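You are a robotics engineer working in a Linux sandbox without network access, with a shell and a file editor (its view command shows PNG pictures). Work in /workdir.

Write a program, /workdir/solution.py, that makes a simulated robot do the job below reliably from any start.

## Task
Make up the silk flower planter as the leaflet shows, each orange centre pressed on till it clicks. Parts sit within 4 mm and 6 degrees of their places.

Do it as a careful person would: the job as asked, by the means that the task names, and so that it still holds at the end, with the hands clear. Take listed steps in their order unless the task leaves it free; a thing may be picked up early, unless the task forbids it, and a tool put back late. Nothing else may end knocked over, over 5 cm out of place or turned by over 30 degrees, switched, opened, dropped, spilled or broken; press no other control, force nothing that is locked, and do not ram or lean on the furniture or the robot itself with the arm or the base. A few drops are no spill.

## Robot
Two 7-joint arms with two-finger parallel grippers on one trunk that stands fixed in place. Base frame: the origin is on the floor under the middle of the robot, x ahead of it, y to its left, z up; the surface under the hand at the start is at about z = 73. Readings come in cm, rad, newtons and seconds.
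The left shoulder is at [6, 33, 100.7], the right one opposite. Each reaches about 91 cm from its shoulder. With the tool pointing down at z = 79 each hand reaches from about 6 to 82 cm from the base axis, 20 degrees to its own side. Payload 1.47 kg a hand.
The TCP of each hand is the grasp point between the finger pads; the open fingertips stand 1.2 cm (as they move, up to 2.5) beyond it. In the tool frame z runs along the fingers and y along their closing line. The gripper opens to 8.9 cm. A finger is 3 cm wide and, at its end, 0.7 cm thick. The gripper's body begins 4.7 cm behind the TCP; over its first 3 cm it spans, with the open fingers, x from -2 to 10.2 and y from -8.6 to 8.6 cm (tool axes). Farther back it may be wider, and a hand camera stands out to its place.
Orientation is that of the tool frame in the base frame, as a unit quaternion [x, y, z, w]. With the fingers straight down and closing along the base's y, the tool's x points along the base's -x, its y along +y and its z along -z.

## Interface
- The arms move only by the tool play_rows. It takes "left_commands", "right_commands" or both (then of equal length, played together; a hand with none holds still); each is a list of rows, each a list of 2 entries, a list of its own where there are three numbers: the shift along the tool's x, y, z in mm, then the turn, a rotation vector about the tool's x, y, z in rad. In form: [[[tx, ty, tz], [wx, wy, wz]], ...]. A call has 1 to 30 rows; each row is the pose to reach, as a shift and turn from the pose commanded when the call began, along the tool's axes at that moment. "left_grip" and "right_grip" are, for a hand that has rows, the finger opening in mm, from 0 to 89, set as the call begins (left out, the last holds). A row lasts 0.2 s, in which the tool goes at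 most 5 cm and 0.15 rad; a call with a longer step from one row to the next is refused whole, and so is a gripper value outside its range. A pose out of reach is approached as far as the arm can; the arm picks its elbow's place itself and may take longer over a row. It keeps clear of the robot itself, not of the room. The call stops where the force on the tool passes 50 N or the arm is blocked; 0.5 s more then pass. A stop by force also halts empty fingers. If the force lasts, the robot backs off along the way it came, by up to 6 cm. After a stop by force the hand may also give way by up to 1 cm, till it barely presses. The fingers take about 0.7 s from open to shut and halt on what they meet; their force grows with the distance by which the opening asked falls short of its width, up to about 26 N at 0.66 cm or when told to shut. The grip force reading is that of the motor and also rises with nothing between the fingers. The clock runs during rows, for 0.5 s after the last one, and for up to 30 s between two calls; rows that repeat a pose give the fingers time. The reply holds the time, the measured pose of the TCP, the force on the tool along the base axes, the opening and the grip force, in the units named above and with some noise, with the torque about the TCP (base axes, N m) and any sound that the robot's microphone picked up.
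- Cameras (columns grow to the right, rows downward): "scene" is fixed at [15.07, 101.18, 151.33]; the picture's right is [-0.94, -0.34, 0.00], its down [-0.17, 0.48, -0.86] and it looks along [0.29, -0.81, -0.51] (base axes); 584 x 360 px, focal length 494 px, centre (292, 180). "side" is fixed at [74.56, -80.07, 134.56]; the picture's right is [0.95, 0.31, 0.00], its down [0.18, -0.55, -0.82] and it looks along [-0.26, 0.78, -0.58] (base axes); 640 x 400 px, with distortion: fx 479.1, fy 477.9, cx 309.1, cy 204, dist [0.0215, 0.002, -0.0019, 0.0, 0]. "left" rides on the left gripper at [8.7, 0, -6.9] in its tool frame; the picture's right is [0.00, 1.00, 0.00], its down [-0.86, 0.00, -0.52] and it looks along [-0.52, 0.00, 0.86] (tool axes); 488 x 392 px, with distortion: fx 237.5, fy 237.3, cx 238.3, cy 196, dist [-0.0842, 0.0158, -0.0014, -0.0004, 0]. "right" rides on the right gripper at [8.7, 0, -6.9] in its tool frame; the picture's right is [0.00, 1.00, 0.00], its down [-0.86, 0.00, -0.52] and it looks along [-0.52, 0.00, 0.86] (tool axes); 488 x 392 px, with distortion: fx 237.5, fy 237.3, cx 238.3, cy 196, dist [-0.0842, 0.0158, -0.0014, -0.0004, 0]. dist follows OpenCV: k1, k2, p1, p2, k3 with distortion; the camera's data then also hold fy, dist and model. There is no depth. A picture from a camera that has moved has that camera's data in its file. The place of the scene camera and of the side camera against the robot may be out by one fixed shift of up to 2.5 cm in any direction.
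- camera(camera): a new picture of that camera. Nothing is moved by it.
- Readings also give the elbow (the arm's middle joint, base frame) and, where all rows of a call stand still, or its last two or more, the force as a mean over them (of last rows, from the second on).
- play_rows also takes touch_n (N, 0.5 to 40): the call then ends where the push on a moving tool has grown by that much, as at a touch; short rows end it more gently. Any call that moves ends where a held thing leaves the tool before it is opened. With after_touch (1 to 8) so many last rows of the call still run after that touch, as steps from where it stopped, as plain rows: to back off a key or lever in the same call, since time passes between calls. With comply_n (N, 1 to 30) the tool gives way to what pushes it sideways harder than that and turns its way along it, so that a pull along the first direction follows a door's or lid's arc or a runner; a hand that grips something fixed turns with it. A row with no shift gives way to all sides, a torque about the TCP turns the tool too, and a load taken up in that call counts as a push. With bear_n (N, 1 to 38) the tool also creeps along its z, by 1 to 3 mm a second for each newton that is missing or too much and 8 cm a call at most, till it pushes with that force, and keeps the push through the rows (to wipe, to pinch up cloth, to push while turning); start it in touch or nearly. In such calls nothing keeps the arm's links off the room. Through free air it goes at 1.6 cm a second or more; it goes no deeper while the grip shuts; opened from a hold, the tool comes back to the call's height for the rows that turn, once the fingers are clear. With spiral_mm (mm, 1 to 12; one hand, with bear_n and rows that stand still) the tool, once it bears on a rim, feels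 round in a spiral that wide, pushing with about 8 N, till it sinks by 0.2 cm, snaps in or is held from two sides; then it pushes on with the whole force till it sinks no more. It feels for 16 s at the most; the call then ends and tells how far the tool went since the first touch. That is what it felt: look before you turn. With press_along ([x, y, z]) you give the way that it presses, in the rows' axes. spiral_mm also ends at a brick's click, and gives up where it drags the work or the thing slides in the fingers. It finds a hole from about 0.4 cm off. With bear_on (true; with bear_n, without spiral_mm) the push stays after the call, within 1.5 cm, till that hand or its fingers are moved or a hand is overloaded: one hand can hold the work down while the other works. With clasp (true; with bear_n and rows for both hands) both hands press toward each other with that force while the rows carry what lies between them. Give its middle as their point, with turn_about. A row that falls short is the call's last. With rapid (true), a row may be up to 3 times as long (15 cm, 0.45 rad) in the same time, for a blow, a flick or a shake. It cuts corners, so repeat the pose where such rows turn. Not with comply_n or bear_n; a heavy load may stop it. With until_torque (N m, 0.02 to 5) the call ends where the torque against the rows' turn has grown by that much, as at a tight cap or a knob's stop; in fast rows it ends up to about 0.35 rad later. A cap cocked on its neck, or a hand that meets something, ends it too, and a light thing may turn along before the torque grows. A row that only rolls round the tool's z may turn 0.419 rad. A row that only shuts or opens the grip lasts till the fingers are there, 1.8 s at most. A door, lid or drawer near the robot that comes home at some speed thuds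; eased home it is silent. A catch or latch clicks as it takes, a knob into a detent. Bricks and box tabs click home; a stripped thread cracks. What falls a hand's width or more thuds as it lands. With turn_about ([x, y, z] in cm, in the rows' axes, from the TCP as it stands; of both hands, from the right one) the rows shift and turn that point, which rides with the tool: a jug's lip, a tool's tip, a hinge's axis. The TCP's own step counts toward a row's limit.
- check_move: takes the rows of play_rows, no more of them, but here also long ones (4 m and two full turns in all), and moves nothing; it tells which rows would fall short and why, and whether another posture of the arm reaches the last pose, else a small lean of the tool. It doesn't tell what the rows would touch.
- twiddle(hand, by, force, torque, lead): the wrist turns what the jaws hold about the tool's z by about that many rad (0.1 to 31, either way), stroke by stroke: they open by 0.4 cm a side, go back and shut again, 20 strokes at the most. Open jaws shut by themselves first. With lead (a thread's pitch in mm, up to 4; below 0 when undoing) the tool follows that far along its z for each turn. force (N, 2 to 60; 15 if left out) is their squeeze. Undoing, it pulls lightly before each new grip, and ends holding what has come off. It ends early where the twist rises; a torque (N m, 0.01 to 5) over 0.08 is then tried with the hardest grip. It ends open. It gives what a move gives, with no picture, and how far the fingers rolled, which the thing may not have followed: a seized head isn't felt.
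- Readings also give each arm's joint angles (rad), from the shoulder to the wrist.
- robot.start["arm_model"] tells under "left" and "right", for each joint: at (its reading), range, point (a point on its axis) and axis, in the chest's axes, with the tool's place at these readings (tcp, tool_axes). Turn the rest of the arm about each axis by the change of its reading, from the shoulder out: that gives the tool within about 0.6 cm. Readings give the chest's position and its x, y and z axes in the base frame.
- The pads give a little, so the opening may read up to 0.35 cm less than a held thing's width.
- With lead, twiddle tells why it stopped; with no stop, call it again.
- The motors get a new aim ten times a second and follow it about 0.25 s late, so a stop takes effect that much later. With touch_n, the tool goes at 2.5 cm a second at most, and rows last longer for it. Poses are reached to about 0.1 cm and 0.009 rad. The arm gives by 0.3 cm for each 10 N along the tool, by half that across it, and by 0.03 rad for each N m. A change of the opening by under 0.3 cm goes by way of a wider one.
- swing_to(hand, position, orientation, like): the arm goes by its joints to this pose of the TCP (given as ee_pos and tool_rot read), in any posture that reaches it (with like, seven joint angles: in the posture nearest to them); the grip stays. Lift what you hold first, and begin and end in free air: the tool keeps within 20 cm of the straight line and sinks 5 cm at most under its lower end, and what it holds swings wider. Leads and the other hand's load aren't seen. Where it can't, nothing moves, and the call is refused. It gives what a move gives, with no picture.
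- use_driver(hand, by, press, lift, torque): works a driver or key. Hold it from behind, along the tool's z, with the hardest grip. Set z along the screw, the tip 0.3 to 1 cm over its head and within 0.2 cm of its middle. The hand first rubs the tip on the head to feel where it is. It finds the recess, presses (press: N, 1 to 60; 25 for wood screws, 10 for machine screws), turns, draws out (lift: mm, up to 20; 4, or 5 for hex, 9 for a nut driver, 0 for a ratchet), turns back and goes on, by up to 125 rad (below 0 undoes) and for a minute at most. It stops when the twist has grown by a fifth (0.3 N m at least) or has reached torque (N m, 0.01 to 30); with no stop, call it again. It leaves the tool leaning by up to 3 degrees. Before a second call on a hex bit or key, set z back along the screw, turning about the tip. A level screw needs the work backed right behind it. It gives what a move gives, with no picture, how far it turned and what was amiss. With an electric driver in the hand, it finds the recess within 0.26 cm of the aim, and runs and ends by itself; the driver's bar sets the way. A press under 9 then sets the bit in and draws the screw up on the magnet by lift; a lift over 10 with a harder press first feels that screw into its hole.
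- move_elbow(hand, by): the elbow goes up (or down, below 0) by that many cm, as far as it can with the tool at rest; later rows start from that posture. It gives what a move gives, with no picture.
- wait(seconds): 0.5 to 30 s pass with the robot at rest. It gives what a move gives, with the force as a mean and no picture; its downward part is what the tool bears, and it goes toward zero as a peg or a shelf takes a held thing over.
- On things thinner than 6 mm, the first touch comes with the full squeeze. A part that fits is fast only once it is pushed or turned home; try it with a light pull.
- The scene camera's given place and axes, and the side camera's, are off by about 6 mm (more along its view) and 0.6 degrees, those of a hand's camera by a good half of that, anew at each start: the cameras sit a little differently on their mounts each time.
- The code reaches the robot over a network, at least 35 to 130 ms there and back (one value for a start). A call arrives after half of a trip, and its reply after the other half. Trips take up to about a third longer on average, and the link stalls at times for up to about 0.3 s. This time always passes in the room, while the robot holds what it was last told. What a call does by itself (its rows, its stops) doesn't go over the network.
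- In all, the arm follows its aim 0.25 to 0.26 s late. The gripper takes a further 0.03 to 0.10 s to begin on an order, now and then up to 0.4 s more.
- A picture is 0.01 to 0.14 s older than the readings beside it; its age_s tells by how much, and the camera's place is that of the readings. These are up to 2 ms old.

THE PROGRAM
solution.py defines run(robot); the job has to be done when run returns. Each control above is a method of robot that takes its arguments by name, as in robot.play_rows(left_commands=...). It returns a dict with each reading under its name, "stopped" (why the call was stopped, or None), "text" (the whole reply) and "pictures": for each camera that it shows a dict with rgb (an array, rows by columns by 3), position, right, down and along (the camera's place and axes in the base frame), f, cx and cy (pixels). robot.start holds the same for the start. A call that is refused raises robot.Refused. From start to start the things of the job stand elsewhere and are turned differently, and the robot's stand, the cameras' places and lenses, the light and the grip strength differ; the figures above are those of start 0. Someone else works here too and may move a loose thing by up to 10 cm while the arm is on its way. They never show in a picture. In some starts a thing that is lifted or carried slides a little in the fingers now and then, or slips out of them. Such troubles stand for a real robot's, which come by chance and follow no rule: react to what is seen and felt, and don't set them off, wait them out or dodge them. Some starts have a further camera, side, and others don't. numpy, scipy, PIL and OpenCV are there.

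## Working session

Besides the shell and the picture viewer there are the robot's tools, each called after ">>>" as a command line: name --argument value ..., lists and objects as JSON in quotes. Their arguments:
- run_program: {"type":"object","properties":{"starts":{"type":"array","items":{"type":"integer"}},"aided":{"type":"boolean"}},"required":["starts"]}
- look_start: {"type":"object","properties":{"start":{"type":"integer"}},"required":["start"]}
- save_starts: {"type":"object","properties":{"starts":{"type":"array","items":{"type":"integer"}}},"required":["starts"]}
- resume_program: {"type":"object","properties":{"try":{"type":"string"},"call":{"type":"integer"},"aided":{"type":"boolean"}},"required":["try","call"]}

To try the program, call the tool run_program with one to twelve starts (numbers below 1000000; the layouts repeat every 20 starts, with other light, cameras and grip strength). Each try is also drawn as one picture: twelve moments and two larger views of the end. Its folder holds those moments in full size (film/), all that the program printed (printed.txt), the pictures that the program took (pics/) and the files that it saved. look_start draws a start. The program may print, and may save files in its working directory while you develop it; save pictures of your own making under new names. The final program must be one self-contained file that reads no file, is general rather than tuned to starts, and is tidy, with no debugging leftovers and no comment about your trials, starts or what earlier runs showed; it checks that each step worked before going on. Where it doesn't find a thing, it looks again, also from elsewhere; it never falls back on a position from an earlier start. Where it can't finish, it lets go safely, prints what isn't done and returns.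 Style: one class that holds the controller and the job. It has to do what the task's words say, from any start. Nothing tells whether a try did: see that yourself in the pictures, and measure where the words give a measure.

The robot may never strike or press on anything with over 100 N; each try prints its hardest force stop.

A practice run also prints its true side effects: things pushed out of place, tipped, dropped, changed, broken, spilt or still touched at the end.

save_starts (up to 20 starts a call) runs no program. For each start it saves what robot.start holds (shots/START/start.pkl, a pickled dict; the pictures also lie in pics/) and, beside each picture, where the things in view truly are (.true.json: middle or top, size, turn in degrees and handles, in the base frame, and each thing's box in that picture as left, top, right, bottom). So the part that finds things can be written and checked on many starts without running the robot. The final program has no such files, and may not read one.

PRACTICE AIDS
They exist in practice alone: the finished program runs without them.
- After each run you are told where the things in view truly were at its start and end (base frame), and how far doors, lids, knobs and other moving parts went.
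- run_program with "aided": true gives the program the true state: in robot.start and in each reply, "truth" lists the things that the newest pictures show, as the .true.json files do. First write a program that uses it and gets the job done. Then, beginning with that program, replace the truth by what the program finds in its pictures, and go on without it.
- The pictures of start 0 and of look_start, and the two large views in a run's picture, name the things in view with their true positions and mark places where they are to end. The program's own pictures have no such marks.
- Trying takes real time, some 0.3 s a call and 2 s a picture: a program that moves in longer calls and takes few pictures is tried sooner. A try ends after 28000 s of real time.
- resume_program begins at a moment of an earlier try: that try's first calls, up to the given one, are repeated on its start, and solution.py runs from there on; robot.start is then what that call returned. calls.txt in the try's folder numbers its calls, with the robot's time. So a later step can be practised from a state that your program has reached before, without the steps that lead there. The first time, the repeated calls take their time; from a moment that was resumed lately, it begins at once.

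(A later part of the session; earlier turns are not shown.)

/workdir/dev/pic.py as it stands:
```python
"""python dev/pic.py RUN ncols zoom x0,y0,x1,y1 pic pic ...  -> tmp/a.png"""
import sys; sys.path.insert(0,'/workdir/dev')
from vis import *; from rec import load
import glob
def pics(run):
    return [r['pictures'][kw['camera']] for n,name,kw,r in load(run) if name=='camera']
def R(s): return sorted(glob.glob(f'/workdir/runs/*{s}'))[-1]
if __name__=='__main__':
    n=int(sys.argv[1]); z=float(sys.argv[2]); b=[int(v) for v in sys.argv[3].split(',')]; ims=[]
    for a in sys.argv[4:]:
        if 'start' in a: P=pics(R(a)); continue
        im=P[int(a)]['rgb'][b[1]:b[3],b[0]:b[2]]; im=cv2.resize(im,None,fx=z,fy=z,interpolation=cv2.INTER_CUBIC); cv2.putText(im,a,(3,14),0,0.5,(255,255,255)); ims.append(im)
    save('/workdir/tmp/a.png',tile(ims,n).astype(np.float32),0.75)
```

```bash
cd /workdir && W=900 python dev/summ.py 034_start2228 | sed 's/WAYS \[[^]]*\] | //g' | cut -c1-760; W=500 python dev/summ.py 034_start2067 | sed 's/WAYS \[[^]]*\] | //g' | cut -c1-500
```

```text
== 034_start2228 #829 t1316 22 plans | Stopped because the orange centre was not found. Steps not done: centre.
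  #257 calyx ['pink'] [39.4 -17.6 73.] right 0 0 | #275 pic51 SABOTAGE calyx [-16. -0.9 9.8] -37 | #278 pic51 MISHAP the green calyx slipped out of the fingers | #297 pic57 BLOB calyx [49.8 -1. 74.2] 388 3 | FOUND calyx [49.8 -0.8 73.] tilt 0 None 0.8 TRUE ([-0.1, 0.0], 0.0, 'yaw', -64.9, 'tilt', 0)
  #354 large ['purple'] [72.2 -30.2 73.] right 0 0 | #370 pic69 SABOTAGE large [4.3 -12. 17.4] 54 | #373 pic69 MISHAP the purple large slipped out of the fingers | #392 pic75 BLOB large [67.3 -24.3 76.9] 1172 3 | FOUND large [66.6 -23.5 74.8] tilt 59 None 0.72 TRUE ([-0.1, -0.3], -0.6, 'yaw', 78.1, 'tilt', 60)
  #392 large [] [66.6 -23.5 74.8] right 0 0 | #427 pic82 BLOB large [46.2 -3.2 75.1] 2461 3 | FOUND large [46.1 -3.3 73.] tilt 0 None 0.83 TRUE ([-0.0, 0.1], 0.0, 'yaw', -17.9, 'tilt', 0)
  #466 large ['purple'] [46.1 -3.3 73.] right 0 0 | pic92 review bow bow -29.5 0.78 TRUE None | #486 pic92 STRAIGHTEN bow bow -29.5 right [56.09558044 -14.12784123 82.39656668 -2.14829013 45. 0.] 0.1 | pic93 review bow bow -27.8 0.78 TRUE None | #499 pic93 STRAIGHTEN bow bow -27.8 right [56.09558044 -14.12784123 82.39656668 -2.14829013 45. 0.] 0.1 | pic94 review leaf purple 48.2 0.34 TRUE ([-0.8, -1.2], 4.5, 'yaw', -85.9, 'tilt', 73)
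  #510 small ['pink'] [45. -37.4 73.] right 0 0 | #524 pic96 SABOTAGE small [-12.3 -14. 9.8] -14 | #527 pic96 MISHAP the pink small slipped out of the fingers | #546 pic102 BLOB small [52.2 -23.6 74.9] 939 3 | FOUND small [52.2 -23.6 73.] tilt 0 None 0.77 TRUE ([0.0, 0.0], 0.0, 'yaw', 2.1, 'tilt', 0)
  #582 small ['yellow'] [52.6 -17.2 73.] right 0 0 | pic112 review leaf purple 46.6 0.35 TRUE ([-0.8, -1.2], 4.5, 'yaw', -85.9, 'tilt', 73)
  #622 centre ['purple'] [43.5 -23.6 73.] right 0 0 | push 17 -0.92 | push 22 -0.93 | push 22 -0.99 | #653 pic118 MISHAP the orange centre slipped out of the fingers | #672 pic124 BLOB centre [65.8 -8.1 85.8] 53 3 | #682 pic127 BLOB centre [64.8 -21.4 82.1] 28 3 | #706 pic134 BLOB centre [64.8 -10.9 74.6] 167 3 | #733 pic140 MISHAP the orange centre was not found | #755 pic146 BLOB centre [65.7 -8.1 85.8] 41 3 | #765 pic149 BLOB centre [64.9 -21.4 82.1] 26 3 | #775 pic152 BLOB centre [64.4 -9.6 82.2] 12 3 | WAYS [(90 5.4 0.14) (90 5.4 0.14) (0 
== 034_start2067 #287 t438 4 plans | Stopped because the green stem could not be taken to its place. Steps not done: stem, leaf, calyx, large, small, centre.
  #128 stem ['yellow'] [63.4 26.5 73.5] left 8 0 | #144 pic34 SABOTAGE stem [-5.5 -18.7 9.3] 49 | #147 pic34 MISHAP the green stem slipped out of the fingers | #166 pic40 BLOB stem [64.2 13.7 74.3] 644 3 | FOUND stem [68.8 16.9 73.8] tilt 90 None 0.78 TRUE ([0.1, 0.1], -0.2, 'yaw', 33.6, 'tilt', 90)
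  #166 stem ['yellow'] [67.2 26.5 73.5] left 8 0 | #186 pic43 MISHAP the green stem could not be taken to its place | #205 pic49 BLOB stem [64.2 13.7 74.1] 532 3 | FOUND stem [68.8 16.9 73.8] tilt 90 None 0.78 TRUE ([0.1, 0.1], -0.2, 'yaw', 33.6, 'tilt', 90) | #205 pic49 MISHAP the green stem could not be taken to its place | #225 pic55 BLOB stem [64.2 13.7 74.] 522 3 | #225 pic55 MISHAP th
```

```bash
cd /workdir && awk '/#36[4-9]|#37[0-3] /||/SABOTAGE large/' runs/034_start2228/log.txt | cut -c1-170; echo ...; awk '/#392 /{f=1} /#412 /{f=0} f' runs/034_start2228/log.txt | cut -c1-170; echo ...;  awk '/#466 /{f=1} /#488 /{f=0} f' runs/034_start2228/log.txt | sed 's/np.float[0-9]*//g' | cut -c1-230; python dev/pic.py 3 0.85 0,0,488,392 034_start2228 69 70 73 76 90 91
```

```text
  #364 t576 r n9 [72.02, -30.35, 75.54] F [-0.2, -0.2, -0.3] w 6.99 {'touch_n': 4}  
  #365 t577 r n3 [72.02, -30.34, 75.55] F [0.0, -1.0, 0.3] w 5.48 {'right_grip': 45.50000000000001}  
  #366 t579 r n6 [72.06, -30.29, 78.44] F [0.7, -0.1, -0.3] w 5.48   
  #368 t581 r n6 [66.87, -21.37, 91.89] F [1.0, -0.5, -0.1] w 5.48   
  #369 t582 r n1 [66.89, -21.36, 91.89] F [-0.1, 0.7, 0.7] w 5.48   
  #370 t584 r n10 [66.88, -21.36, 91.89] F [-0.6, 0.1, 0.4] w 5.48   
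SABOTAGE large [  4.3 -12.   17.4] 54
  #371 t586 r n3 [66.89, -21.36, 91.89] F [-0.6, 0.0, 0.1] w 6.92 {'right_grip': 69.80000000000001}  
  #372 t587 r n4 [66.87, -21.31, 94.87] F [-0.6, 0.9, 0.3] w 6.92   
  #373 t588 r n3 [66.87, -21.31, 94.86] F [-0.3, 0.3, -0.6] w 4.5 {'right_grip': 45.50000000000001}  
...
  #392 pic75 right
  BLOB large [ 67.3 -24.3  76.9] 1172 3
  WAYS [(70, 2.1, None, 0.65), (70, 2.1, None, 0.65), (70, 2.1, None, 0.65), (70, 2.1, None, 0.65), (59, 1.8, None, 0.72)]
  FOUND large [ 66.6 -23.5  74.8] tilt 59 None 0.72 TRUE ([-0.1, -0.3], -0.6, 'yaw', np.float64(78.1), 'tilt', 60)
PLAN large [] [ 66.6 -23.5  74.8] right 0 0
  grasp [  65.7  -26.5   76.  -104.9  -35.     0. ] 6.8
  #394 t620 r n22 [65.58, -26.54, 81.15] F [0.1, -0.2, -0.1] w 7.0 {'right_grip': 69.5}  
  #395 t621 r n1 [65.58, -26.56, 81.26] F [-0.2, -0.9, -0.1] w 7.0   
  #396 t622 r n1 [65.53, -26.39, 81.16] F [-0.5, -0.2, 0.7] w 7.0   
  #397 t623 r n1 [65.63, -26.44, 81.29] F [1.1, -0.3, 0.1] w 7.0   
  #398 pic76 right
  last look 1.0 0.0
  #399 t627 r n17 [65.7, -26.36, 75.96] F [-0.2, -0.1, -0.1] w 7.0 {'touch_n': 4}  
  #400 t628 r n1 [65.7, -26.36, 75.97] F [-0.5, -0.5, -0.2] w 7.0   
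  #401 t628 r n1 [65.66, -26.46, 75.96] F [0.0, -0.4, 0.0] w 7.0   
  #402 t630 r n3 [65.63, -26.48, 75.95] F [1.2, -1.2, -0.4] w 5.75 {'right_grip': 45.50000000000001}  
  #403 t631 r n6 [65.67, -26.43, 78.86] F [0.4, 0.1, -0.7] w 5.75   
  set down [ 47.   -3.3  76.4 -20.   23.6   0. ] part pitch 24 rise 0
  #405 t642 r n25 [46.88, -3.24, 77.53] F [-0.7, -0.2, 0.4] w 5.75   
  #406 t646 r n17 [46.9, -3.42, 76.34] F [0.5, -0.5, -0.2] w 5.75 {'touch_n': 2.5} stopped in row 15 (right hand): touch;  
  #407 t647 r n3 [46.9, -3.42, 76.34] F [-0.6, 0.0, -0.7] w 6.53 {'right_grip': 65.5}  
  #408 t649 r n5 [47.01, -3.14, 78.5] F [0.6, 0.8, -0.2] w 6.53   
  #410 t651 r n7 [41.26, -1.46, 94.64] F [0.3, -0.2, 0.0] w 8.9 {'right_grip': 89.0}  
  #411 pic77 right
  #413 t654 r n12 [46.43, 2.39, 94.47] F [0.6, -0.6, 0.7] w 8.9 {'right_grip': 89.0}  
  #414 pic78 right
  #416 t658 r n13 [51.71, -2.19, 94.55] F [0.7, 0.4, -0.2] w 8.9 {'right_grip': 89.0}  
  #417 pic79 right
  #419 t663 r n20 [45.71, -2.91, 84.25] F [-0.5, 0.6, -0.4] w 8.9 {'right_grip': 89.0}  
  #420 t665 r n4 [45.12, -2.93, 83.11] F [-0.2, 0.6, -0.4] w 8.9 {'right_grip': 89.0}  
  #421 pic80 right
  #423 t668 r n14 [46.31, -2.25, 83.25] F [0.6, 0.3, 0.2] w 8.9 {'right_grip': 89.0}  
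  #424 pic81 right
  #426 t672 r n14 [47.04, -3.37, 83.23] F [0.2, 0.7, -0.5] w 8.9 {'right_grip': 89.0}  
  #427 pic82 right
  BLOB large [46.2 -3.2 75.1] 2461 3
  WAYS [(0, 0.0, None, 0.83), (180, 2.8, None, 0.74), (180, 1.8, None, 0.65), (0, 0.0, None, 0.83), (2, 0.0, None, 0.83)]
  FOUND large [46.1 -3.3 73. ] tilt 0 None 0.83 TRUE ([-0.0, 0.1], 0.0, 'yaw', np.float64(-17.9), 'tilt', 0)
PLAN large ['pink'] [ 72.4 -39.7  73. ] right 0 0
  #429 t680 r n20 [65.56, -32.75, 82.57] F [-0.2, 0.5, 0.6] w 6.99 {'right_grip': 69.5}  
  #430 t681 r n7 [72.94, -40.05, 82.48] F [1.2, -0.4, 0.8] w 6.99 {'right_grip': 69.5}  
  #431 pic83 right
  inspect large [0.01 0.01 0.  ] 0.0 0.85
  grasp [ 72.3 -39.8  75.5 -30.    0.    0. ] 0.1
  #433 t683 r n5 [72.32, -39.71, 77.96] F [0.4, -0.2, -0.3] w 6.99 {'right_grip': 69.5}  
  #434 t684 r n1 [72.21, -39.68, 77.93] F [0.3, -0.8, 0.0] w 6.99   
  #435 t685 r n1 [72.18, -39.79, 77.95] F [-0.9, 0.1, -0.4] w 6.99   
  #436 t686 r n1 [72.18, -39.79, 77.96] F [0.1, 0.0, -0.2] w 6.99   
  #437 pic84 right
  last look 1.0 0.0
  #438 t688 r n9 [72.35, -39.89, 75.45] F [-0.8, 0.3, 0.2] w 6.99 {'touch_n': 4}  
  #439 t689 r n1 [72.36, -39.88, 75.49] F [-0.4, 1.2, 1.8] w 6.99   
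  #440 t690 r n1 [72.31, -39.73, 75.5] F [-0.5, 0.1, 0.0] w 6.99   
  #441 t692 r n3 [72.31, -39.82, 75.51] F [1.1, 2.2, 2.6] w 5.49 {'right_grip': 45.50000000000001}  
  #442 t693 r n6 [72.27, -39.81, 78.47] F [0.5, -0.8, -0.3] w 5.49   
  setting pink [ 66.2  -1.4  87.6 -20.   -0.    0. ] 0.4
  #444 t698 r n17 [66.07, -1.35, 92.42] F [-0.4, 1.2, 0.8] w 5.49   
  #445 pic85 right
  slip [-0.01 -0.11  0.  ] w 5.49
  #446 t700 r n7 [66.17, -1.25, 90.35] F [-0.1, -0.2, -0.5] w 5.49   
  #447 t706 r n28 [66.2, -1.21, 87.58] F [0.3, 0.5, 0.9] w 5.49 {'touch_n': 2.5} stopped in row 28 (right hand): touch;  
  probe [0. 0.] foot [-0.01  0.06] over seat -0.03 over entry -2.43 
  #448 t708 r n3 [66.21, -1.21, 87.58] F [-0.7, -0.7, 0.4] w 6.26 {'right_grip': 62.9}  
  #449 t710 r n6 [66.25, -1.27, 90.79] F [0.6, -0.3, 0.0] w 6.26   
  TRUE [('leaf pair', [-0.0, 0.1], 7.1, 88.0, 0), ('large pink', [-0.2, -0.1], 16.7, 8.0, 3), ('calyx', [-0.1, 0.1], 11.1, 138.0, 0), ('stem', [-0.0, -0.0], 1.5, -88.0, 0
PLAN large ['yellow'] [ 62.5 -29.8  73. ] right 0 0
  #451 t714 r n11 [62.58, -30.36, 82.5] F [-0.1, -0.4, 0.0] w 6.96 {'right_grip': 69.5}  
  #452 pic86 right
  inspect large [ 0.03 -0.11  0.  ] 0.0 0.85
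  grasp [ 62.5 -30.   75.5 -70.    0.    0. ] 0.3
  #454 t715 r n5 [62.44, -29.96, 77.97] F [-0.3, 0.0, -0.7] w 6.96 {'right_grip': 69.5}  
  #455 pic87 right
  last look 1.0 0.0
  #456 t718 r n9 [62.31, -29.92, 75.42] F [-0.3, -0.7, -0.4] w 6.96 {'touch_n': 4}  
  #457 t719 r n1 [62.32, -29.91, 75.43] F [0.4, 0.2, 1.0] w 6.96   
  #458 t720 r n3 [62.45, -29.94, 75.46] F [-0.4, -0.2, 0.6] w 5.74 {'right_grip': 45.50000000000001}  
  #459 t722 r n6 [62.29, -29.96, 78.47] F [-0.9, -0.2, -0.4] w 5.74   
  setting yellow [ 65.8 -10.1  87.6 -40.   -0.    0. ] 0.1
  #461 t725 r n14 [65.91, -10.25, 92.38] F [0.1, -0.2, 0.0] w 5.74   
  #462 pic88 right
  slip [ 0.12 -0.16  0.  ] w 5.74
  #463 t727 r n7 [65.82, -9.92, 90.44] F [-0.3, -0.1, 0.4] w 5.74   
  #464 t734 r n28 [65.85, -9.94, 87.53] F [-0.7, -0.2, 1.2] w 5.74 {'touch_n': 2.5} stopped in row 28 (right hand): touch;  
  probe [0. 0.] foot [ 0.06 -0.01] over seat -0.03 over entry -2.43 
  #465 t735 r n3 [65.86, -9.94, 87.53] F [-0.2, -0.3, -0.6] w 6.48 {'right_grip': 65.4}  
  #466 t737 r n6 [65.83, -9.9, 90.87] F [-0.5, 0.2, 0.5] w 6.48   
  TRUE [('calyx', [0.0, -0.0], 11.1, -17.0, 0), ('stem', [0.0, 0.1], 1.5, -109.0, 0), ('large yell', [0.0, -0.2], 16.8, -36.0, 3), ('leaf pair', [0.0, 0.1], 7.1, 87.0, 0)
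PLAN large ['purple'] [46.1 -3.3 73. ] right 0 0
  #468 t740 r n9 [46.68, -3.52, 82.34] F [-0.2, 0.2, 0.9] w 7.01 {'right_grip': 69.5}  
  #469 pic89 right
  inspect large [0.07 0.02 0.  ] 0.0 0.85
  grasp [ 46.2  -3.3  75.5 -20.    0.    0. ] 0.0
  #471 t742 r n5 [46.08, -3.28, 77.96] F [-0.2, 0.5, 0.2] w 7.01 {'right_grip': 69.5}  
  #472 pic90 right
  last look 1.0 0.0
  #473 t744 r n9 [46.15, -3.34, 75.52] F [0.8, 0.2, -0.4] w 7.01 {'touch_n': 4}  
  #474 t746 r n3 [46.12, -3.38, 75.53] F [0.5, -0.7, -0.3] w 5.75 {'right_grip': 45.50000000000001}  
  #475 t748 r n6 [46.13, -3.34, 78.38] F [-0.5, 0.0, -1.4] w 5.75   
  setting purple [ 65.5 -19.   87.6 -40.   -0.    0. ] 0.1
  #477 t751 r n13 [65.47, -18.9, 92.57] F [-0.5, -0.1, 0.5] w 5.75   
  #478 pic91 right
  slip [-0.03 -0.08  0.  ] w 5.75
  #479 t753 r n7 [65.54, -18.98, 90.51] F [-0.2, -0.9, -0.2] w 5.75   
  #480 t754 r n1 [65.53, -18.9, 90.5] F [-0.3, 0.2, 0.2] w 5.75   
  #481 t760 r n28 [65.46, -18.82, 87.29] F [-0.8, -0.4, -0.3] w 5.75 {'touch_n': 2.5}  
  probe [0. 0.] foot [-0.06  0.08] over seat -0.34 over entry -2.74 
  #482 t762 r n3 [65.45, -18.82, 87.29] F [0.3, 0.9, 0.0] w 6.53 {'right_grip': 65.5}  
  #483 t764 r n6 [65.52, -18.78, 90.87] F [-0.4, -0.4, 0.9] w 6.53   
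  TRUE [('stem', [-0.9, -1.8], 3.6, 179.0, 79), ('leaf pair', [-0.9, -1.1], 4.5, -177.0, 76), ('calyx', [-1.0, 1.8], 4.4, 130.0, 79), ('large purp', [-0.2, -0.0], 17.0, -
  #485 t766 r n8 [54.45, -9.7, 94.73] F [-0.9, 0.2, 0.4] w 8.88 {'right_grip': 89.0}  
  #486 pic92 right
  review leaf yellow -1.0 0.71 TRUE ([0.0, 0.1], 7.1, 'yaw', np.float64(-0.9), 'tilt', 0)
  review bow bow -29.5 0.78 TRUE None
  STRAIGHTEN bow bow -29.5 right [ 56.09558044 -14.12784123  82.39656668  -2.14829013  45.           0.        ] 0.1
  #488 t768 r n5 [55.9, -14.2, 83.87] F [-0.5, -0.7, 0.3] w 3.43 {'right_grip': 34.0}  
  #489 t770 r n5 [56.09, -14.06, 82.37] F [0.9, 0.5, 0.1] w 3.43 {'touch_n': 2.5}  
  #490 t771 r n2 [56.42, -14.1, 82.38] F [0.3, 0.3, 0.1] w 3.43   
  #491 t772 r n1 [56.41, -14.1, 82.37] F [0.4, 0.0, -0.1] w 3.43   
  #492 t772 r n1 [56.41, -14.09, 82.38] F [0.4, 0.6, 0.0] w 3.43   
  #493 t773 r n1 [56.23, -14.12, 82.44] F [-0.1, 0.0, -0.2] w 3.43   
  #494 t778 r n30 [58.78, -14.26, 82.45] F [0.0, 1.3, 1.0] w 3.43 {'touch_n': 2.5} stopped in row 22 (right hand): touch;  
  #495 t781 r n10 [54.56, -14.1, 82.39] F [-0.7, -0.1, 0.1] w 3.43   
  #496 t782 r n4 [54.5, -14.08, 84.4] F [1.4, -0.9, 0.3] w 3.43   
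  #498 t784 r n5 [54.57, -9.53, 94.88] F [0.0, 0.1, 0.6] w 8.86 {'right_grip': 89.0}  
  #499 pic93 right
  review leaf yellow -0.3 0.7 TRUE ([0.0, 0.1], 7.1, 'yaw', np.float64(-0.9), 'tilt', 0)
  review bow bow -27.8 0.78 TRUE None
  STRAIGHTEN bow bow -27.8 right [ 56.09558044 -14.12784123  82.39656668  -2.14829013  45.           0.        ] 0.1
  #501 t786 r n5 [55.99, -14.18, 83.89] F [0.3, 0.9, 0.2] w 3.38 {'right_grip': 34.0}  
  #502 t788 r n5 [56.05, -14.12, 82.35] F [-0.4, 0.8, 0.5] w 3.38 {'touch_n': 2.5}  
  #503 t789 r n2 [56.36, -14.09, 82.41] F [0.0, -0.5, -0.9] w 3.38   
  #504 t795 r n30 [59.79, -14.27, 82.3] F [-0.1, 0.0, -0.7] w 3.38 {'touch_n': 2.5}  
  #505 t797 r n5 [60.33, -14.26, 82.36] F [-0.4, 0.4, -0.2] w 3.38 {'touch_n': 2.5} stopped in row 5 (right hand): touch;  
  #506 t800 r n10 [56.08, -14.02, 82.34] F [0.5, -0.4, 0.1] w 3.38   
  #507 t801 r n4 [56.16, -14.08, 84.42] F [-0.4, -0.1, -0.1] w 3.38   
  #509 t803 r n5 [54.33, -9.72, 94.81] F [-0.1, 0.5, 0.6] w 8.88 {'right_grip': 89.0}  
  #510 pic94 right
  review leaf yellow -0.5 0.7 TRUE ([0.0, 0.1], 7.1, 'yaw', np.float64(-0.9), 'tilt', 0)
  review bow bow -0.6 0.78 TRUE None
  review leaf purple 48.2 0.34 TRUE ([-0.8, -1.2], 4.5, 'yaw', np.float64(-85.9), 'tilt', 73)
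  review leaf pink 1.2 0.71 TRUE ([0.1, 0.1], 7.1, 'yaw', np.float64(1.1), 'tilt', 0)
PLAN small ['pink'] [ 45.  -37.4  73. ] right 0 0
  #512 t808 r n10 [45.59, -37.68, 82.4] F [-0.3, 1.1, 0.3] w 5.4 {'right_grip': 53.5}  
  #513 pic95 right
  inspect small [-0.02  0.02  0.  ] 0.0 0.8
  grasp [ 45.  -37.4  76.3 -30.    0.    0. ] 0.1
  #515 t810 r n5 [44.95, -37.32, 78.19] F [-0.1, -0.5, -0.2] w 5.4 {'right_grip': 53.5}  
  #516 t811 r n1 [44.94, -37.45, 78.22] F [-0.6, 0.2, 0.0] w 5.4   
  #517 pic96 right
  last look 0.99 0.0
  #518 t813 r n7 [44.92, -37.39, 76.29] F [-0.4, -0.7, 0.3] w 5.4 {'touch_n': 4}  
  #519 t814 r n3 [44.92, -37.39, 76.3] F [-0.1, 0.7, 0.6] w 3.74 {'right_grip': 29.499999999999996}  
  #520 t816 r n6 [45.03, -37.36, 79.28] F [-0.1, 0.4, 0.3] w 3.74   
  setting pink [ 66.2  -1.4  89.7 -20.   -0.    0. ] 0.5
  #522 t818 r n6 [52.87, -23.79, 86.06] F [-0.3, -0.6, 0.0] w 3.74   
  #523 t819 r n1 [52.86, -23.84, 86.05] F [0.7, -0.3, -1.3] w 3.74   
  #524 t820 r n4 [52.94, -23.9, 86.03] F [-0.3, -1.7, -0.2] w 3.74   
SABOTAGE small [-12.3 -14.    9.8] -14
  #525 t821 r n3 [52.88, -23.79, 85.9] F [0.2, 0.5, 1.2] w 5.24 {'right_grip': 52.400000000000006}  thud
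  #526 t823 r n4 [52.86, -23.82, 89.08] F [-0.3, 0.2, 0.3] w 5.24   
  #527 t824 r n3 [52.88, -23.85, 89.01] F [-0.6, -0.4, 0.0] w 2.95 {'right_grip': 29.499999999999996}  
MISHAP the pink small slipped out of the fingers
  #529 t826 r n5 [46.96, -21.81, 94.55] F [1.3, -0.4, 0.7] w 8.87 {'right_grip': 89.0}  
  #530 pic97 right
  #532 t829 r n12 [52.1, -18.06, 94.61] F [0.2, 1.2, 0.5] w 8.87 {'right_grip': 89.0}  
  #533 pic98 right
  #535 t833 r n13 [57.4, -22.56, 94.5] F [-0.1, -0.1, -0.1] w 8.87 {'right_grip': 89.0}  
  #536 pic99 right
  #538 t838 r n20 [51.79, -23.24, 84.0] F [-1.0, 0.9, 0.6] w 8.87 {'right_grip': 89.0}  
  #539 t840 r n4 [51.22, -23.37, 82.94] F [-0.1, 0.5, 0.0] w 8.87 {'right_grip': 89.0}  
  #540 pic100 right
  #542 t844 r n15 [51.98, -24.17, 82.96] F [-0.4, 0.7, 0.6] w 8.87 {'right_grip': 89.0}  
  #543 pic101 right
  #545 t848 r n17 [53.1, -23.76, 82.76] F [-0.6, 0.0, 0.6] w 8.87 {'right_grip': 89.0}  
  #546 pic102 right
  BLOB small [ 52.2 -23.6  74.9] 939 3
  WAYS [(0, 0.0, None, 0.77), (70, 1.3, None, 0.71), (70, 1.3, None, 0.71), (0, 0.0, None, 0.77), (1, 0.0, None, 0.77)]
  FOUND small [ 52.2 -23.6  73. ] tilt 0 None 0.77 TRUE ([0.0, 0.0], 0.0, 'yaw', np.float64(2.1), 'tilt', 0)
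PLAN small ['pink'] [ 52.2 -23.6  73. ] right 0 0
  #548 t856 r n21 [52.27, -24.32, 82.59] F [-0.5, 0.5, 0.3] w 5.32 {'right_grip': 53.5}  
  #549 pic103 right
  inspect small [0.03 0.01 0.  ] 0.0 0.82
  grasp [ 52.1 -23.7  76.3 -70.    0.    0. ] 0.3
  #551 t858 r n5 [52.06, -23.51, 78.23] F [-0.9, 0.0, -0.2] w 5.32 {'right_grip': 53.5}  
  #552 t859 r n1 [52.03, -23.62, 78.22] F [-0.4, -1.0, -0.2] w 5.32   
  #553 pic104 right
  last look 0.99 0.0
  #554 t861 r n7 [52.07, -23.7, 76.26] F [-0.9, 0.2, -0.1] w 5.32 {'touch_n': 4}  
  #555 t863 r n3 [52.06, -23.7, 76.3] F [0.5, -0.6, -0.5] w 3.75 {'right_grip': 29.499999999999996}  
  #556 t864 r n6 [52.04, -23.66, 79.4] F [0.3, -0.3, -0.8] w 3.75   
  setting pink [ 66.2  -1.4  89.7 -20.   -0.    0. ] 0.5
  #558 t868 r n15 [66.12, -1.29, 93.37] F [0.2, 0.0, -0.3] w 3.75   
  #559 pic105 right
  slip [-0.04 -0.09  0.  ] w 3.75
  #560 t870 r n7 [66.25, -1.38, 91.22] F [0.3, -0.8, 0.4] w 3.75   
  #561 t871 r n1 [66.25, -1.37, 91.24] F [0.7, 0.5, -0.2] w 3.75   
  #562 t875 r n14 [66.18, -1.24, 89.71] F [0.0, 0.0, -0.4] w 3.75 {'touch_n': 2.5}  
  probe [0. 0.] foot [-0.04  0.07] over seat 0.01 over entry -1.09 
  #563 t876 r n3 [66.18, -1.23, 89.71] F [-0.2, 0.6, 0.4] w 4.56 {'right_grip': 45.5}  
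  #564 t878 r n5 [66.19, -1.21, 92.12] F [0.6, -0.3, 0.3] w 4.56   
  TRUE [('leaf pair', [0.1, 0.1], 7.1, 89.0, 0), ('large pink', [-0.0, -0.0], 12.1, 8.0, 0), ('small pink', [-0.2, -0.0], 17.0, -42.0, 1), ('calyx', [-0.0, 0.1], 11.1, 13
PLAN small ['purple'] [ 50.2 -29.7  73. ] right 0 0
  #566 t882 r n11 [51.05, -30.06, 82.41] F [0.7, 0.0, 0.4] w 5.35 {'right_grip': 53.5}  
  #567 pic106 right
  inspect small [-0.02  0.01  0.  ] 0.0 0.84
  grasp [ 50.2 -29.8  76.3 -20.    0.    0. ] 0.0
  #569 t884 r n5 [50.14, -29.79, 78.2] F [0.5, -0.9, 0.5] w 5.35 {'right_grip': 53.5}  
  #570 pic107 right
  last look 1.0 0.0
  #571 t886 r n7 [50.03, -29.87, 76.29] F [-0.3, 0.4, 0.6] w 5.35 {'touch_n': 4}  
  #572 t887 r n1 [50.03, -29.87, 76.3] F [0.4, 0.2, -0.5] w 5.35   
  #573 t887 r n1 [50.09, -29.76, 76.29] F [-0.7, -0.2, 0.2] w 5.35   
  #574 t889 r n3 [50.09, -29.74, 76.3] F [1.2, -0.7, 0.2] w 3.91 {'right_grip': 29.499999999999996}  
< truncated lines 225-269 >
...7 t933 r n5 [53.14, 2.98, 79.04] F [0.0, -0.6, 0.0] w 3.26 {'right_grip': 32.0}  
  #608 t934 r n1 [53.06, 2.78, 78.91] F [-1.1, 0.8, 0.1] w 3.26   
  #609 pic114 right
  last look 0.94 0.0
  #610 t936 r n7 [52.96, 2.86, 76.92] F [-0.6, 0.0, -0.1] w 3.26 {'touch_n': 4}  
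  #611 t937 r n1 [52.96, 2.85, 76.93] F [-0.4, -0.5, -0.3] w 3.26   
  #612 t938 r n3 [52.97, 2.77, 76.96] F [-0.7, 0.2, 3.5] w 1.61 {'right_grip': 5.0}  
  #613 t940 r n6 [53.07, 2.85, 79.79] F [-0.2, 0.6, -0.4] w 1.61   
  setting pink [ 66.2  -1.3  90.8 -20.   -0.    0. ] 0.6
  #615 t943 r n10 [66.16, -1.4, 93.9] F [-0.9, 0.1, -0.9] w 1.61   
  #616 pic115 right
  slip [0. 0. 0.] w 1.61
  #617 t945 r n7 [66.1, -1.45, 91.98] F [-0.3, 0.4, 0.1] w 1.61   
  #618 t946 r n1 [66.09, -1.44, 91.88] F [-0.6, -0.6, 0.0] w 1.61   
  #619 t946 r n1 [66.04, -1.3, 91.87] F [0.1, 0.6, 0.3] w 1.61   
  #620 t950 r n14 [66.13, -1.27, 90.71] F [0.6, 0.7, 0.0] w 1.61 {'touch_n': 2.5} stopped in row 14 (right hand): touch;  snap
  probe [0. 0.] foot [0.05 0.09] over seat -0.05 over entry -0.75 snap
  #621 t951 r n3 [66.1, -1.28, 90.77] F [0.7, 0.1, -0.1] w 2.38 {'right_grip': 24.1}  
  #622 t953 r n5 [66.11, -1.29, 93.08] F [0.3, 0.0, -0.5] w 2.38   
  TRUE [('leaf pair', [0.1, 0.1], 7.1, 89.0, 0), ('large pink', [-0.0, -0.0], 12.1, 8.0, 0), ('small pink', [-0.0, 0.1], 12.9, -43.0, 0), ('calyx', [-0.0, 0.1], 11.1, 139
PLAN centre ['purple'] [ 43.5 -23.6  73. ] right 0 0
  #624 t957 r n12 [46.93, -25.03, 83.38] F [0.4, -0.1, -0.2] w 4.94 {'right_grip': 50.0}  
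  #625 pic116 right
  inspect centre [0.03 0.05 0.  ] 0.0 0.83
  grasp [ 43.5 -23.7  76.9 -20.    0.    0. ] 0.0
  #627 t959 r n5 [43.55, -23.58, 78.89] F [-1.0, 0.1, -0.3] w 3.18 {'right_grip': 32.0}  
  #628 t960 r n1 [43.53, -23.69, 78.89] F [-1.1, -0.1, -0.4] w 3.18   
  #629 t961 r n1 [43.46, -23.54, 79.01] F [0.8, -0.1, 0.9] w 3.18   
  #630 t962 r n1 [43.43, -23.66, 79.01] F [-0.2, 0.2, 0.1] w 3.18   
  #631 pic117 right
  last look 1.0 0.0
  #632 t964 r n7 [43.39, -23.65, 76.9] F [-0.5, -0.5, -0.5] w 3.18 {'touch_n': 4}  
  #633 t965 r n3 [43.39, -23.65, 76.9] F [-0.2, -1.0, 0.5] w 1.55 {'right_grip': 5.0}  
  #634 t967 r n6 [43.49, -23.62, 79.93] F [-0.3, -0.3, 0.4] w 1.55   
  setting purple [ 65.5 -18.9  90.7 -20.   -0.    0. ] 0.0
  #636 t970 r n12 [65.38, -19.04, 93.91] F [0.5, -0.3, 0.0] w 1.55   
  #637 pic118 right
  slip [0. 0. 0.] w 1.55
  #638 t972 r n7 [65.37, -18.96, 91.86] F [-0.7, -0.1, 1.2] w 1.55   
  #639 t976 r n14 [65.31, -18.8, 90.35] F [0.1, -0.3, -0.4] w 1.55 {'touch_n': 2.5}  
  probe [0. 0.] foot [-0.05  0.1 ] over seat -0.35 over entry -1.05 
  #640 t979 r n11 [65.33, -18.82, 89.78] F [-0.3, 0.1, -0.7] w 1.55 {'touch_n': 12}  
  push 12 -0.92 
  #641 t980 r n3 [65.31, -18.83, 90.71] F [0.0, 0.1, -0.2] w 1.55   
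  #642 t984 r n17 [65.28, -18.83, 89.78] F [0.3, -0.1, -0.6] w 1.55 {'touch_n': 17}  
  push 17 -0.92 
  #643 t985 r n3 [65.36, -18.78, 90.77] F [0.1, -0.4, 0.3] w 1.55   
  #644 t989 r n17 [65.37, -18.93, 89.77] F [-0.1, 0.6, 0.0] w 1.55 {'touch_n': 22}  
  push 22 -0.93 
  #645 t990 r n3 [65.36, -19.03, 90.78] F [0.1, -0.1, 0.1] w 1.55   
  #646 t991 r n3 [65.31, -18.88, 90.69] F [1.0, 0.0, 0.3] w 2.14 {'right_grip': 21.5}  
  #647 t992 r n3 [65.36, -18.89, 90.99] F [-0.9, 0.2, -0.4] w 2.14   
  #648 t994 r n3 [65.36, -18.89, 90.99] F [0.5, -0.5, 0.5] w 0.53 {'right_grip': 5.0}  
  #649 t998 r n20 [65.41, -18.9, 89.71] F [0.0, -0.3, -0.1] w 0.53 {'touch_n': 22}  
  push 22 -0.99 
  #650 t1000 r n3 [65.44, -18.92, 90.68] F [-0.2, -0.1, -0.7] w 0.53   
  #651 t1001 r n3 [65.43, -18.8, 90.75] F [0.2, -0.6, -0.5] w 2.11 {'right_grip': 21.5}  
  #652 t1002 r n3 [65.37, -18.92, 90.84] F [0.2, 0.7, 0.3] w 2.11   
  #653 t1003 r n3 [65.37, -18.92, 90.83] F [0.7, 0.2, -0.8] w 0.42 {'right_grip': 5.0}  
MISHAP the orange centre slipped out of the fingers
  #655 t1005 r n5 [60.38, -17.02, 94.53] F [-1.0, 0.5, -0.3] w 8.87 {'right_grip': 89.0}  
  #656 pic119 right
  #658 t1008 r n12 [65.37, -13.39, 94.6] F [-0.1, -0.6, -0.3] w 8.87 {'right_grip': 89.0}  
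  #659 pic120 right
  #661 t1012 r n13 [70.77, -17.91, 94.56] F [-0.1, 0.2, 0.3] w 8.87 {'right_grip': 89.0}  
  #662 pic121 right
  #664 t1017 r n20 [65.34, -8.8, 94.07] F [0.7, 0.1, -0.6] w 8.87 {'right_grip': 89.0}  
  #665 t1019 r n4 [64.77, -7.92, 93.83] F [1.9, 0.1, -0.3] w 8.87 {'right_grip': 89.0}  
  #666 pic122 right
  #668 t1023 r n15 [65.63, -8.88, 93.94] F [-0.4, -0.3, -0.2] w 8.87 {'right_grip': 89.0}  
  #669 pic123 right
  #671 t1026 r n14 [65.07, -7.98, 93.94] F [-0.5, 0.2, 0.0] w 8.87 {'right_grip': 89.0}  
  #672 pic124 right
  BLOB centre [65.8 -8.1 85.8] 53 3
  WAYS [(90, 13.7, None, 0.22), (90, 13.7, None, 0.22), (90, 13.7, None, 0.22), (90, 13.7, None, 0.22), (144, 13.7, None, 0.23)]
  #674 t1033 r n20 [63.97, -18.66, 91.27] F [-0.2, -0.6, 0.2] w 8.87 {'right_grip': 89.0}  
  #675 t1035 r n8 [63.8, -21.18, 90.27] F [-1.5, -0.3, -0.5] w 8.87 {'right_grip': 89.0}  
  #676 pic125 right
  #678 t1039 r n16 [64.98, -20.5, 90.11] F [0.7, -0.4, -0.3] w 8.87 {'right_grip': 89.0}  
  #679 pic126 right
  #681 t1044 r n20 [65.53, -22.01, 90.12] F [-1.0, -0.6, -0.3] w 8.87 {'right_grip': 89.0}  
  #682 pic127 right
  BLOB centre [ 64.8 -21.4  82.1] 28 3
  WAYS [(180, 10.4, None, 0.3), (0, 7.8, None, 0.3), (90, 9.1, None, 0.28), (180, 10.4, None, 0.3), (155, 10.0, None, 0.34)]
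  #684 t1051 r n20 [66.17, -21.02, 94.49] F [0.4, 1.1, 0.1] w 8.87 {'right_grip': 89.0}  
  #685 t1055 r n16 [74.26, -18.84, 98.02] F [-0.6, -0.5, -0.5] w 8.87 {'right_grip': 89.0}  
  #686 pic128 right
  #688 t1057 r n8 [60.41, -3.54, 94.51] F [-0.3, 0.1, -0.1] w 8.87 {'right_grip': 89.0}  
  #689 pic129 right
  #691 t1062 r n20 [57.14, -17.39, 94.65] F [-0.2, -0.3, -0.4] w 8.87 {'right_grip': 89.0}  
  #692 t1064 r n4 [56.79, -18.82, 94.6] F [-0.2, 0.9, 0.2] w 8.87 {'right_grip': 89.0}  
  #693 pic130 right
  #695 t1067 r n14 [65.38, -38.14, 94.63] F [-0.4, 0.3, 0.0] w 8.87 {'right_grip': 89.0}  
  #696 pic131 right
  #698 t1073 r n20 [63.48, -21.0, 92.22] F [-0.3, 0.1, 1.1] w 8.87 {'right_grip': 89.0}  
  #699 t1077 r n16 [62.0, -9.57, 90.07] F [-0.5, 0.0, 0.1] w 8.87 {'right_grip': 89.0}  
  #700 pic132 right
  #702 t1082 r n18 [64.73, -11.13, 90.5] F [-0.4, -0.1, 0.5] w 8.87 {'right_grip': 89.0}  
  #703 pic133 right
  #705 t1087 r n21 [57.9, -9.72, 84.1] F [0.8, -0.4, -0.3] w 8.87 {'right_grip': 89.0}  
  #706 pic134 right
  BLOB centre [ 64.8 -10.9  74.6] 167 3
  WAYS [(90, 5.4, None, 0.04), (90, 5.4, None, 0.04), (0, 4.7, None, 0.0), (90, 5.4, None, 0.08), (86, 2.7, None, 0.03)]
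  #708 t1094 r n20 [70.4, -5.25, 95.76] F [0.7, -0.9, 0.0] w 8.87 {'right_grip': 89.0}  
  #709 t1096 r n8 [74.38, -3.78, 97.9] F [0.6, 0.5, 0.3] w 8.87 {'right_grip': 89.0}  
  #710 pic135 right
  #712 t1100 r n19 [34.02, -54.1, 103.98] F [0.8, -0.7, 0.0] w 8.87 {'right_grip': 89.0}  
  #714 t1105 l n17 [65.56, 5.62, 94.58] F [-0.4, 0.0, 0.7] w 8.87 {'left_grip': 89.0}  
  #715 pic136 left
  #717 t1108 l n10 [44.21, -6.52, 94.69] F [-0.3, 0.0, -0.8] w 8.87 {'left_grip': 89.0}  
  #718 pic137 left
  #720 t1112 l n18 [34.05, 54.1, 104.06] F [0.9, -1.3, 0.2] w 8.87 {'left_grip': 89.0}  
  #722 t1118 r n23 [44.24, -36.59, 94.61] F [-0.7, -0.4, -0.1] w 8.87 {'right_grip': 89.0}  
  #723 pic138 right
  #725 t1123 r n23 [33.88, -53.99, 103.91] F [0.1, 0.2, 0.1] w 8.87 {'right_grip': 89.0}  
  #727 t1128 r n20 [55.1, -49.92, 100.93] F [0.8, -0.8, 0.6] w 8.87 {'right_grip': 89.0}  
  #728 t1131 r n13 [65.44, -47.7, 96.5] F [-1.0, 0.8, -0.1] w 8.87 {'right_grip': 89.0}  
  #729 pic139 right
  #731 t1136 r n20 [70.19, -39.25, 97.42] F [-1.2, -0.5, 0.4] w 8.87 {'right_grip': 89.0}  
  #732 t1140 r n17 [73.88, -32.46, 96.19] F [0.4, -0.1, 0.4] w 8.87 {'right_grip': 89.0}  
  #733 pic140 right
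MISHAP the orange centre was not found
  #735 t1145 r n14 [33.85, -54.0, 104.0] F [0.3, 0.5, 0.5] w 8.87 {'right_grip': 89.0}  
  #736 t1149 swing_tor n0 [33.95, -54.0, 104.0] F [0.1, 0.2, -0.4] w 8.87 {'hand': 'right', 'position': [33.934182394228955, -53.98115869831378, 103.98140826146502], 'lik
  #738 t1153 r n14 [60.29, -17.04, 94.54] F [-0.6, -0.7, 0.8] w 8.87 {'right_grip': 89.0}  
  #739 pic141 right
  #741 t1156 r n12 [65.48, -13.39, 94.58] F [-0.6, 0.2, 0.3] w 8.87 {'right_grip': 89.0}  
  #742 pic142 right
  #744 t1159 r n13 [70.8, -17.99, 94.57] F [-0.7, 0.4, 0.4] w 8.87 {'right_grip': 89.0}  
  #745 pic143 right
  #747 t1165 r n20 [65.32, -8.8, 93.87] F [-0.1, -0.3, -0.4] w 8.87 {'right_grip': 89.0}  
  #748 t1166 r n4 [64.79, -7.99, 93.87] F [0.2, -0.3, -0.1] w 8.87 {'right_grip': 89.0}  
  #749 pic144 right
  #751 t1170 r n15 [65.53, -8.81, 93.77] F [0.7, -1.0, 0.3] w 8.87 {'right_grip': 89.0}  
  #752 pic145 right
  #754 t1174 r n14 [64.95, -7.94, 93.81] F [0.0, 0.3, 0.1] w 8.87 {'right_grip': 89.0}  
  #755 pic146 right
  BLOB centre [65.7 -8.1 85.8] 41 3
  WAYS [(0, 12.5, None, 0.21), (90, 13.8, None, 0.2), (90, 13.8, None, 0.2), (0, 12.5, None, 0.21), (19, 11.6, None, 0.22)]
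  #757 t1181 r n20 [64.02, -18.61, 91.28] F [0.7, 0.3, -1.2] w 8.87 {'right_grip': 89.0}  
  #758 t1183 r n8 [63.83, -21.26, 90.26] F [-0.6, 0.4, 0.2] w 8.87 {'right_grip': 89.0}  
  #759 pic147 right
  #761 t1187 r n16 [64.98, -20.38, 90.17] F [0.4, 0.2, 0.0] w 8.87 {'right_grip': 89.0}  
  #762 pic148 right
  #764 t1192 r n20 [65.53, -21.95, 90.16] F [1.1, -0.3, 0.5] w 8.87 {'right_grip': 89.0}  
  #765 pic149 right
  BLOB centre [ 64.9 -21.4  82.1] 26 3
  WAYS [(0, 7.8, None, 0.31), (180, 10.4, None, 0.31), (90, 9.1, None, 0.28), (0, 7.8, None, 0.31), (158, 10.0, None, 0.34)]
  #767 t1199 r n20 [64.14, -13.76, 90.62] F [1.2, 1.3, 0.4] w 8.87 {'right_grip': 89.0}  
  #768 t1203 r n14 [63.35, -9.4, 90.25] F [-0.1, -0.1, 0.3] w 8.87 {'right_grip': 89.0}  
  #769 pic150 right
  #771 t1206 r n13 [64.0, -8.6, 90.32] F [0.5, 0.0, 0.1] w 8.87 {'right_grip': 89.0}  
  #772 pic151 right
  #774 t1211 r n22 [63.68, -9.43, 90.33] F [0.2, 0.7, -0.2] w 8.87 {'right_grip': 89.0}  
  #775 pic152 right
  BLOB centre [64.4 -9.6 82.2] 12 3
  WAYS [(90, 5.4, None, 0.14), (90, 5.4, None, 0.14), (0, 4.7, None, 0.12), (90, 5.4, None, 0.14), (70, 3.1, None, 0.09)]
  #777 t1218 r n20 [71.44, -16.31, 95.93] F [0.0, -0.8, -0.3] w 8.87 {'right_grip': 89.0}  
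  #778 t1221 r n9 [74.39, -18.85, 97.96] F [0.6, -0.5, 0.9] w 8.87 {'right_grip': 89.0}  
  #779 pic153 right
  #781 t1223 r n8 [60.19, -3.5, 94.63] F [-0.3, 0.4, -0.1] w 8.87 {'right_grip': 89.0}  
  #782 pic154 right
  #784 t1228 r n20 [57.18, -17.49, 94.53] F [-0.8, 1.0, -0.1] w 8.87 {'right_grip': 89.0}  
  #785 t1230 r n4 [56.91, -18.81, 94.52] F [0.1, 0.1, 0.0] w 8.87 {'right_grip': 89.0}  
  #786 pic155 right
  #788 t1234 r n14 [65.52, -38.22, 94.53] F [-0.1, 0.9, 0.3] w 8.87 {'right_grip': 89.0}  
  #789 pic156 right
  #791 t1239 r n20 [61.43, -22.44, 92.18] F [-0.8, -0.1, 0.0] w 8.87 {'right_grip': 89.0}  
  #792 t1244 r n20 [58.18, -9.78, 85.48] F [-0.6, 0.0, 0.7] w 8.87 {'right_grip': 89.0}  
  #793 pic157 right
  #795 t1249 r n19 [64.61, -11.17, 90.6] F [0.3, 0.5, 0.5] w 8.87 {'right_grip': 89.0}  
  #796 pic158 right
  #798 t1254 r n20 [57.72, -9.78, 84.03] F [0.0, 0.2, -0.2] w 8.87 {'right_grip': 89.0}  
  #799 pic159 right
  BLOB centre [ 64.7 -11.   74.7] 220 3
  WAYS [(90, 5.4, None, 0.1), (0, 4.7, None, 0.0), (180, 7.2, None, 0.0), (90, 5.4, None, 0.08), (59, 4.2, None, 0.03)]
  #801 t1261 r n20 [70.47, -5.23, 95.87] F [0.7, -0.9, 0.7] w 8.87 {'right_grip': 89.0}  
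  #802 t1263 r n8 [74.37, -3.85, 98.0] F [0.2, -0.5, 0.3] w 8.87 {'right_grip': 89.0}  
  #803 pic160 right
  #805 t1268 r n19 [34.02, -54.13, 104.03] F [0.4, 0.0, 0.0] w 8.87 {'right_grip': 89.0}  
  #807 t1272 l n17 [65.6, 5.56, 94.58] F [0.7, 0.3, 0.2] w 8.87 {'left_grip': 89.0}  
  #808 pic161 left
  #810 t1275 l n10 [44.27, -6.67, 94.6] F [-0.7, 0.4, 0.0] w 8.87 {'left_grip': 89.0}  
  #811 pic162 left
  #813 t1280 l n18 [33.91, 54.16, 103.92] F [0.5, 0.1, -0.6] w 8.87 {'left_grip': 89.0}  
  #815 t1285 r n23 [44.16, -36.52, 94.59] F [-0.7, 0.1, -0.7] w 8.87 {'right_grip': 89.0}  
  #816 pic163 right
  #818 t1290 r n23 [33.91, -53.9, 104.01] F [-0.7, -0.1, 0.8] w 8.87 {'right_grip': 89.0}  
  #820 t1295 r n20 [55.02, -49.92, 100.93] F [0.2, 0.6, -0.4] w 8.87 {'right_grip': 89.0}  
  #821 t1298 r n13 [65.5, -47.85, 96.67] F [0.1, 0.3, 0.1] w 8.87 {'right_grip': 89.0}  
  #822 pic164 right
  #824 t1303 r n20 [70.2, -39.2, 97.41] F [0.1, -0.2, 0.2] w 8.87 {'right_grip': 89.0}  
  #825 t1307 r n17 [73.87, -32.38, 96.21] F [-1.1, -0.1, 0.4] w 8.87 {'right_grip': 89.0}  
  #826 pic165 right
MISHAP the orange centre was not found
FINAL 11 parts; pin leaf yaw1, yel leaf yaw-1, pur large z80.9 tilt29
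  #828 t1312 r n14 [33.93, -53.97, 103.89] F [-0.3, 0.2, 0.3] w 8.87 {'right_grip': 89.0}  
  #829 t1316 swing_tor n0 [33.93, -54.02, 103.99] F [0.3, -0.4, 0.0] w 8.87 {'hand': 'right', 'position': [33.934182394228955, -53.98115869831378, 103.98140826146502], 'l
...
  #466 t737 r n6 [65.83, -9.9, 90.87] F [-0.5, 0.2, 0.5] w 6.48   
  TRUE [('calyx', [0.0, -0.0], 11.1, -17.0, 0), ('stem', [0.0, 0.1], 1.5, -109.0, 0), ('large yell', [0.0, -0.2], 16.8, -36.0, 3), ('leaf pair', [0.0, 0.1], 7.1, 87.0, 0)]
PLAN large ['purple'] [46.1 -3.3 73. ] right 0 0
  #468 t740 r n9 [46.68, -3.52, 82.34] F [-0.2, 0.2, 0.9] w 7.01 {'right_grip': 69.5}  
  #469 pic89 right
  inspect large [0.07 0.02 0.  ] 0.0 0.85
  grasp [ 46.2  -3.3  75.5 -20.    0.    0. ] 0.0
  #471 t742 r n5 [46.08, -3.28, 77.96] F [-0.2, 0.5, 0.2] w 7.01 {'right_grip': 69.5}  
  #472 pic90 right
  last look 1.0 0.0
  #473 t744 r n9 [46.15, -3.34, 75.52] F [0.8, 0.2, -0.4] w 7.01 {'touch_n': 4}  
  #474 t746 r n3 [46.12, -3.38, 75.53] F [0.5, -0.7, -0.3] w 5.75 {'right_grip': 45.50000000000001}  
  #475 t748 r n6 [46.13, -3.34, 78.38] F [-0.5, 0.0, -1.4] w 5.75   
  setting purple [ 65.5 -19.   87.6 -40.   -0.    0. ] 0.1
  #477 t751 r n13 [65.47, -18.9, 92.57] F [-0.5, -0.1, 0.5] w 5.75   
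  #478 pic91 right
  slip [-0.03 -0.08  0.  ] w 5.75
  #479 t753 r n7 [65.54, -18.98, 90.51] F [-0.2, -0.9, -0.2] w 5.75   
  #480 t754 r n1 [65.53, -18.9, 90.5] F [-0.3, 0.2, 0.2] w 5.75   
  #481 t760 r n28 [65.46, -18.82, 87.29] F [-0.8, -0.4, -0.3] w 5.75 {'touch_n': 2.5}  
  probe [0. 0.] foot [-0.06  0.08] over seat -0.34 over entry -2.74 
  #482 t762 r n3 [65.45, -18.82, 87.29] F [0.3, 0.9, 0.0] w 6.53 {'right_grip': 65.5}  
  #483 t764 r n6 [65.52, -18.78, 90.87] F [-0.4, -0.4, 0.9] w 6.53   
  TRUE [('stem', [-0.9, -1.8], 3.6, 179.0, 79), ('leaf pair', [-0.9, -1.1], 4.5, -177.0, 76), ('calyx', [-1.0, 1.8], 4.4, 130.0, 79), ('large purp', [-0.2, -0.0], 17.0, -130.0, 1)]
  #485 t766 r n8 [54.45, -9.7, 94.73] F [-0.9, 0.2, 0.4] w 8.88 {'right_grip': 89.0}  
  #486 pic92 right
  review leaf yellow -1.0 0.71 TRUE ([0.0, 0.1], 7.1, 'yaw', (-0.9), 'tilt', 0)
  review bow bow -29.5 0.78 TRUE None
  STRAIGHTEN bow bow -29.5 right [ 56.09558044 -14.12784123  82.39656668  -2.14829013  45.           0.        ] 0.1
```

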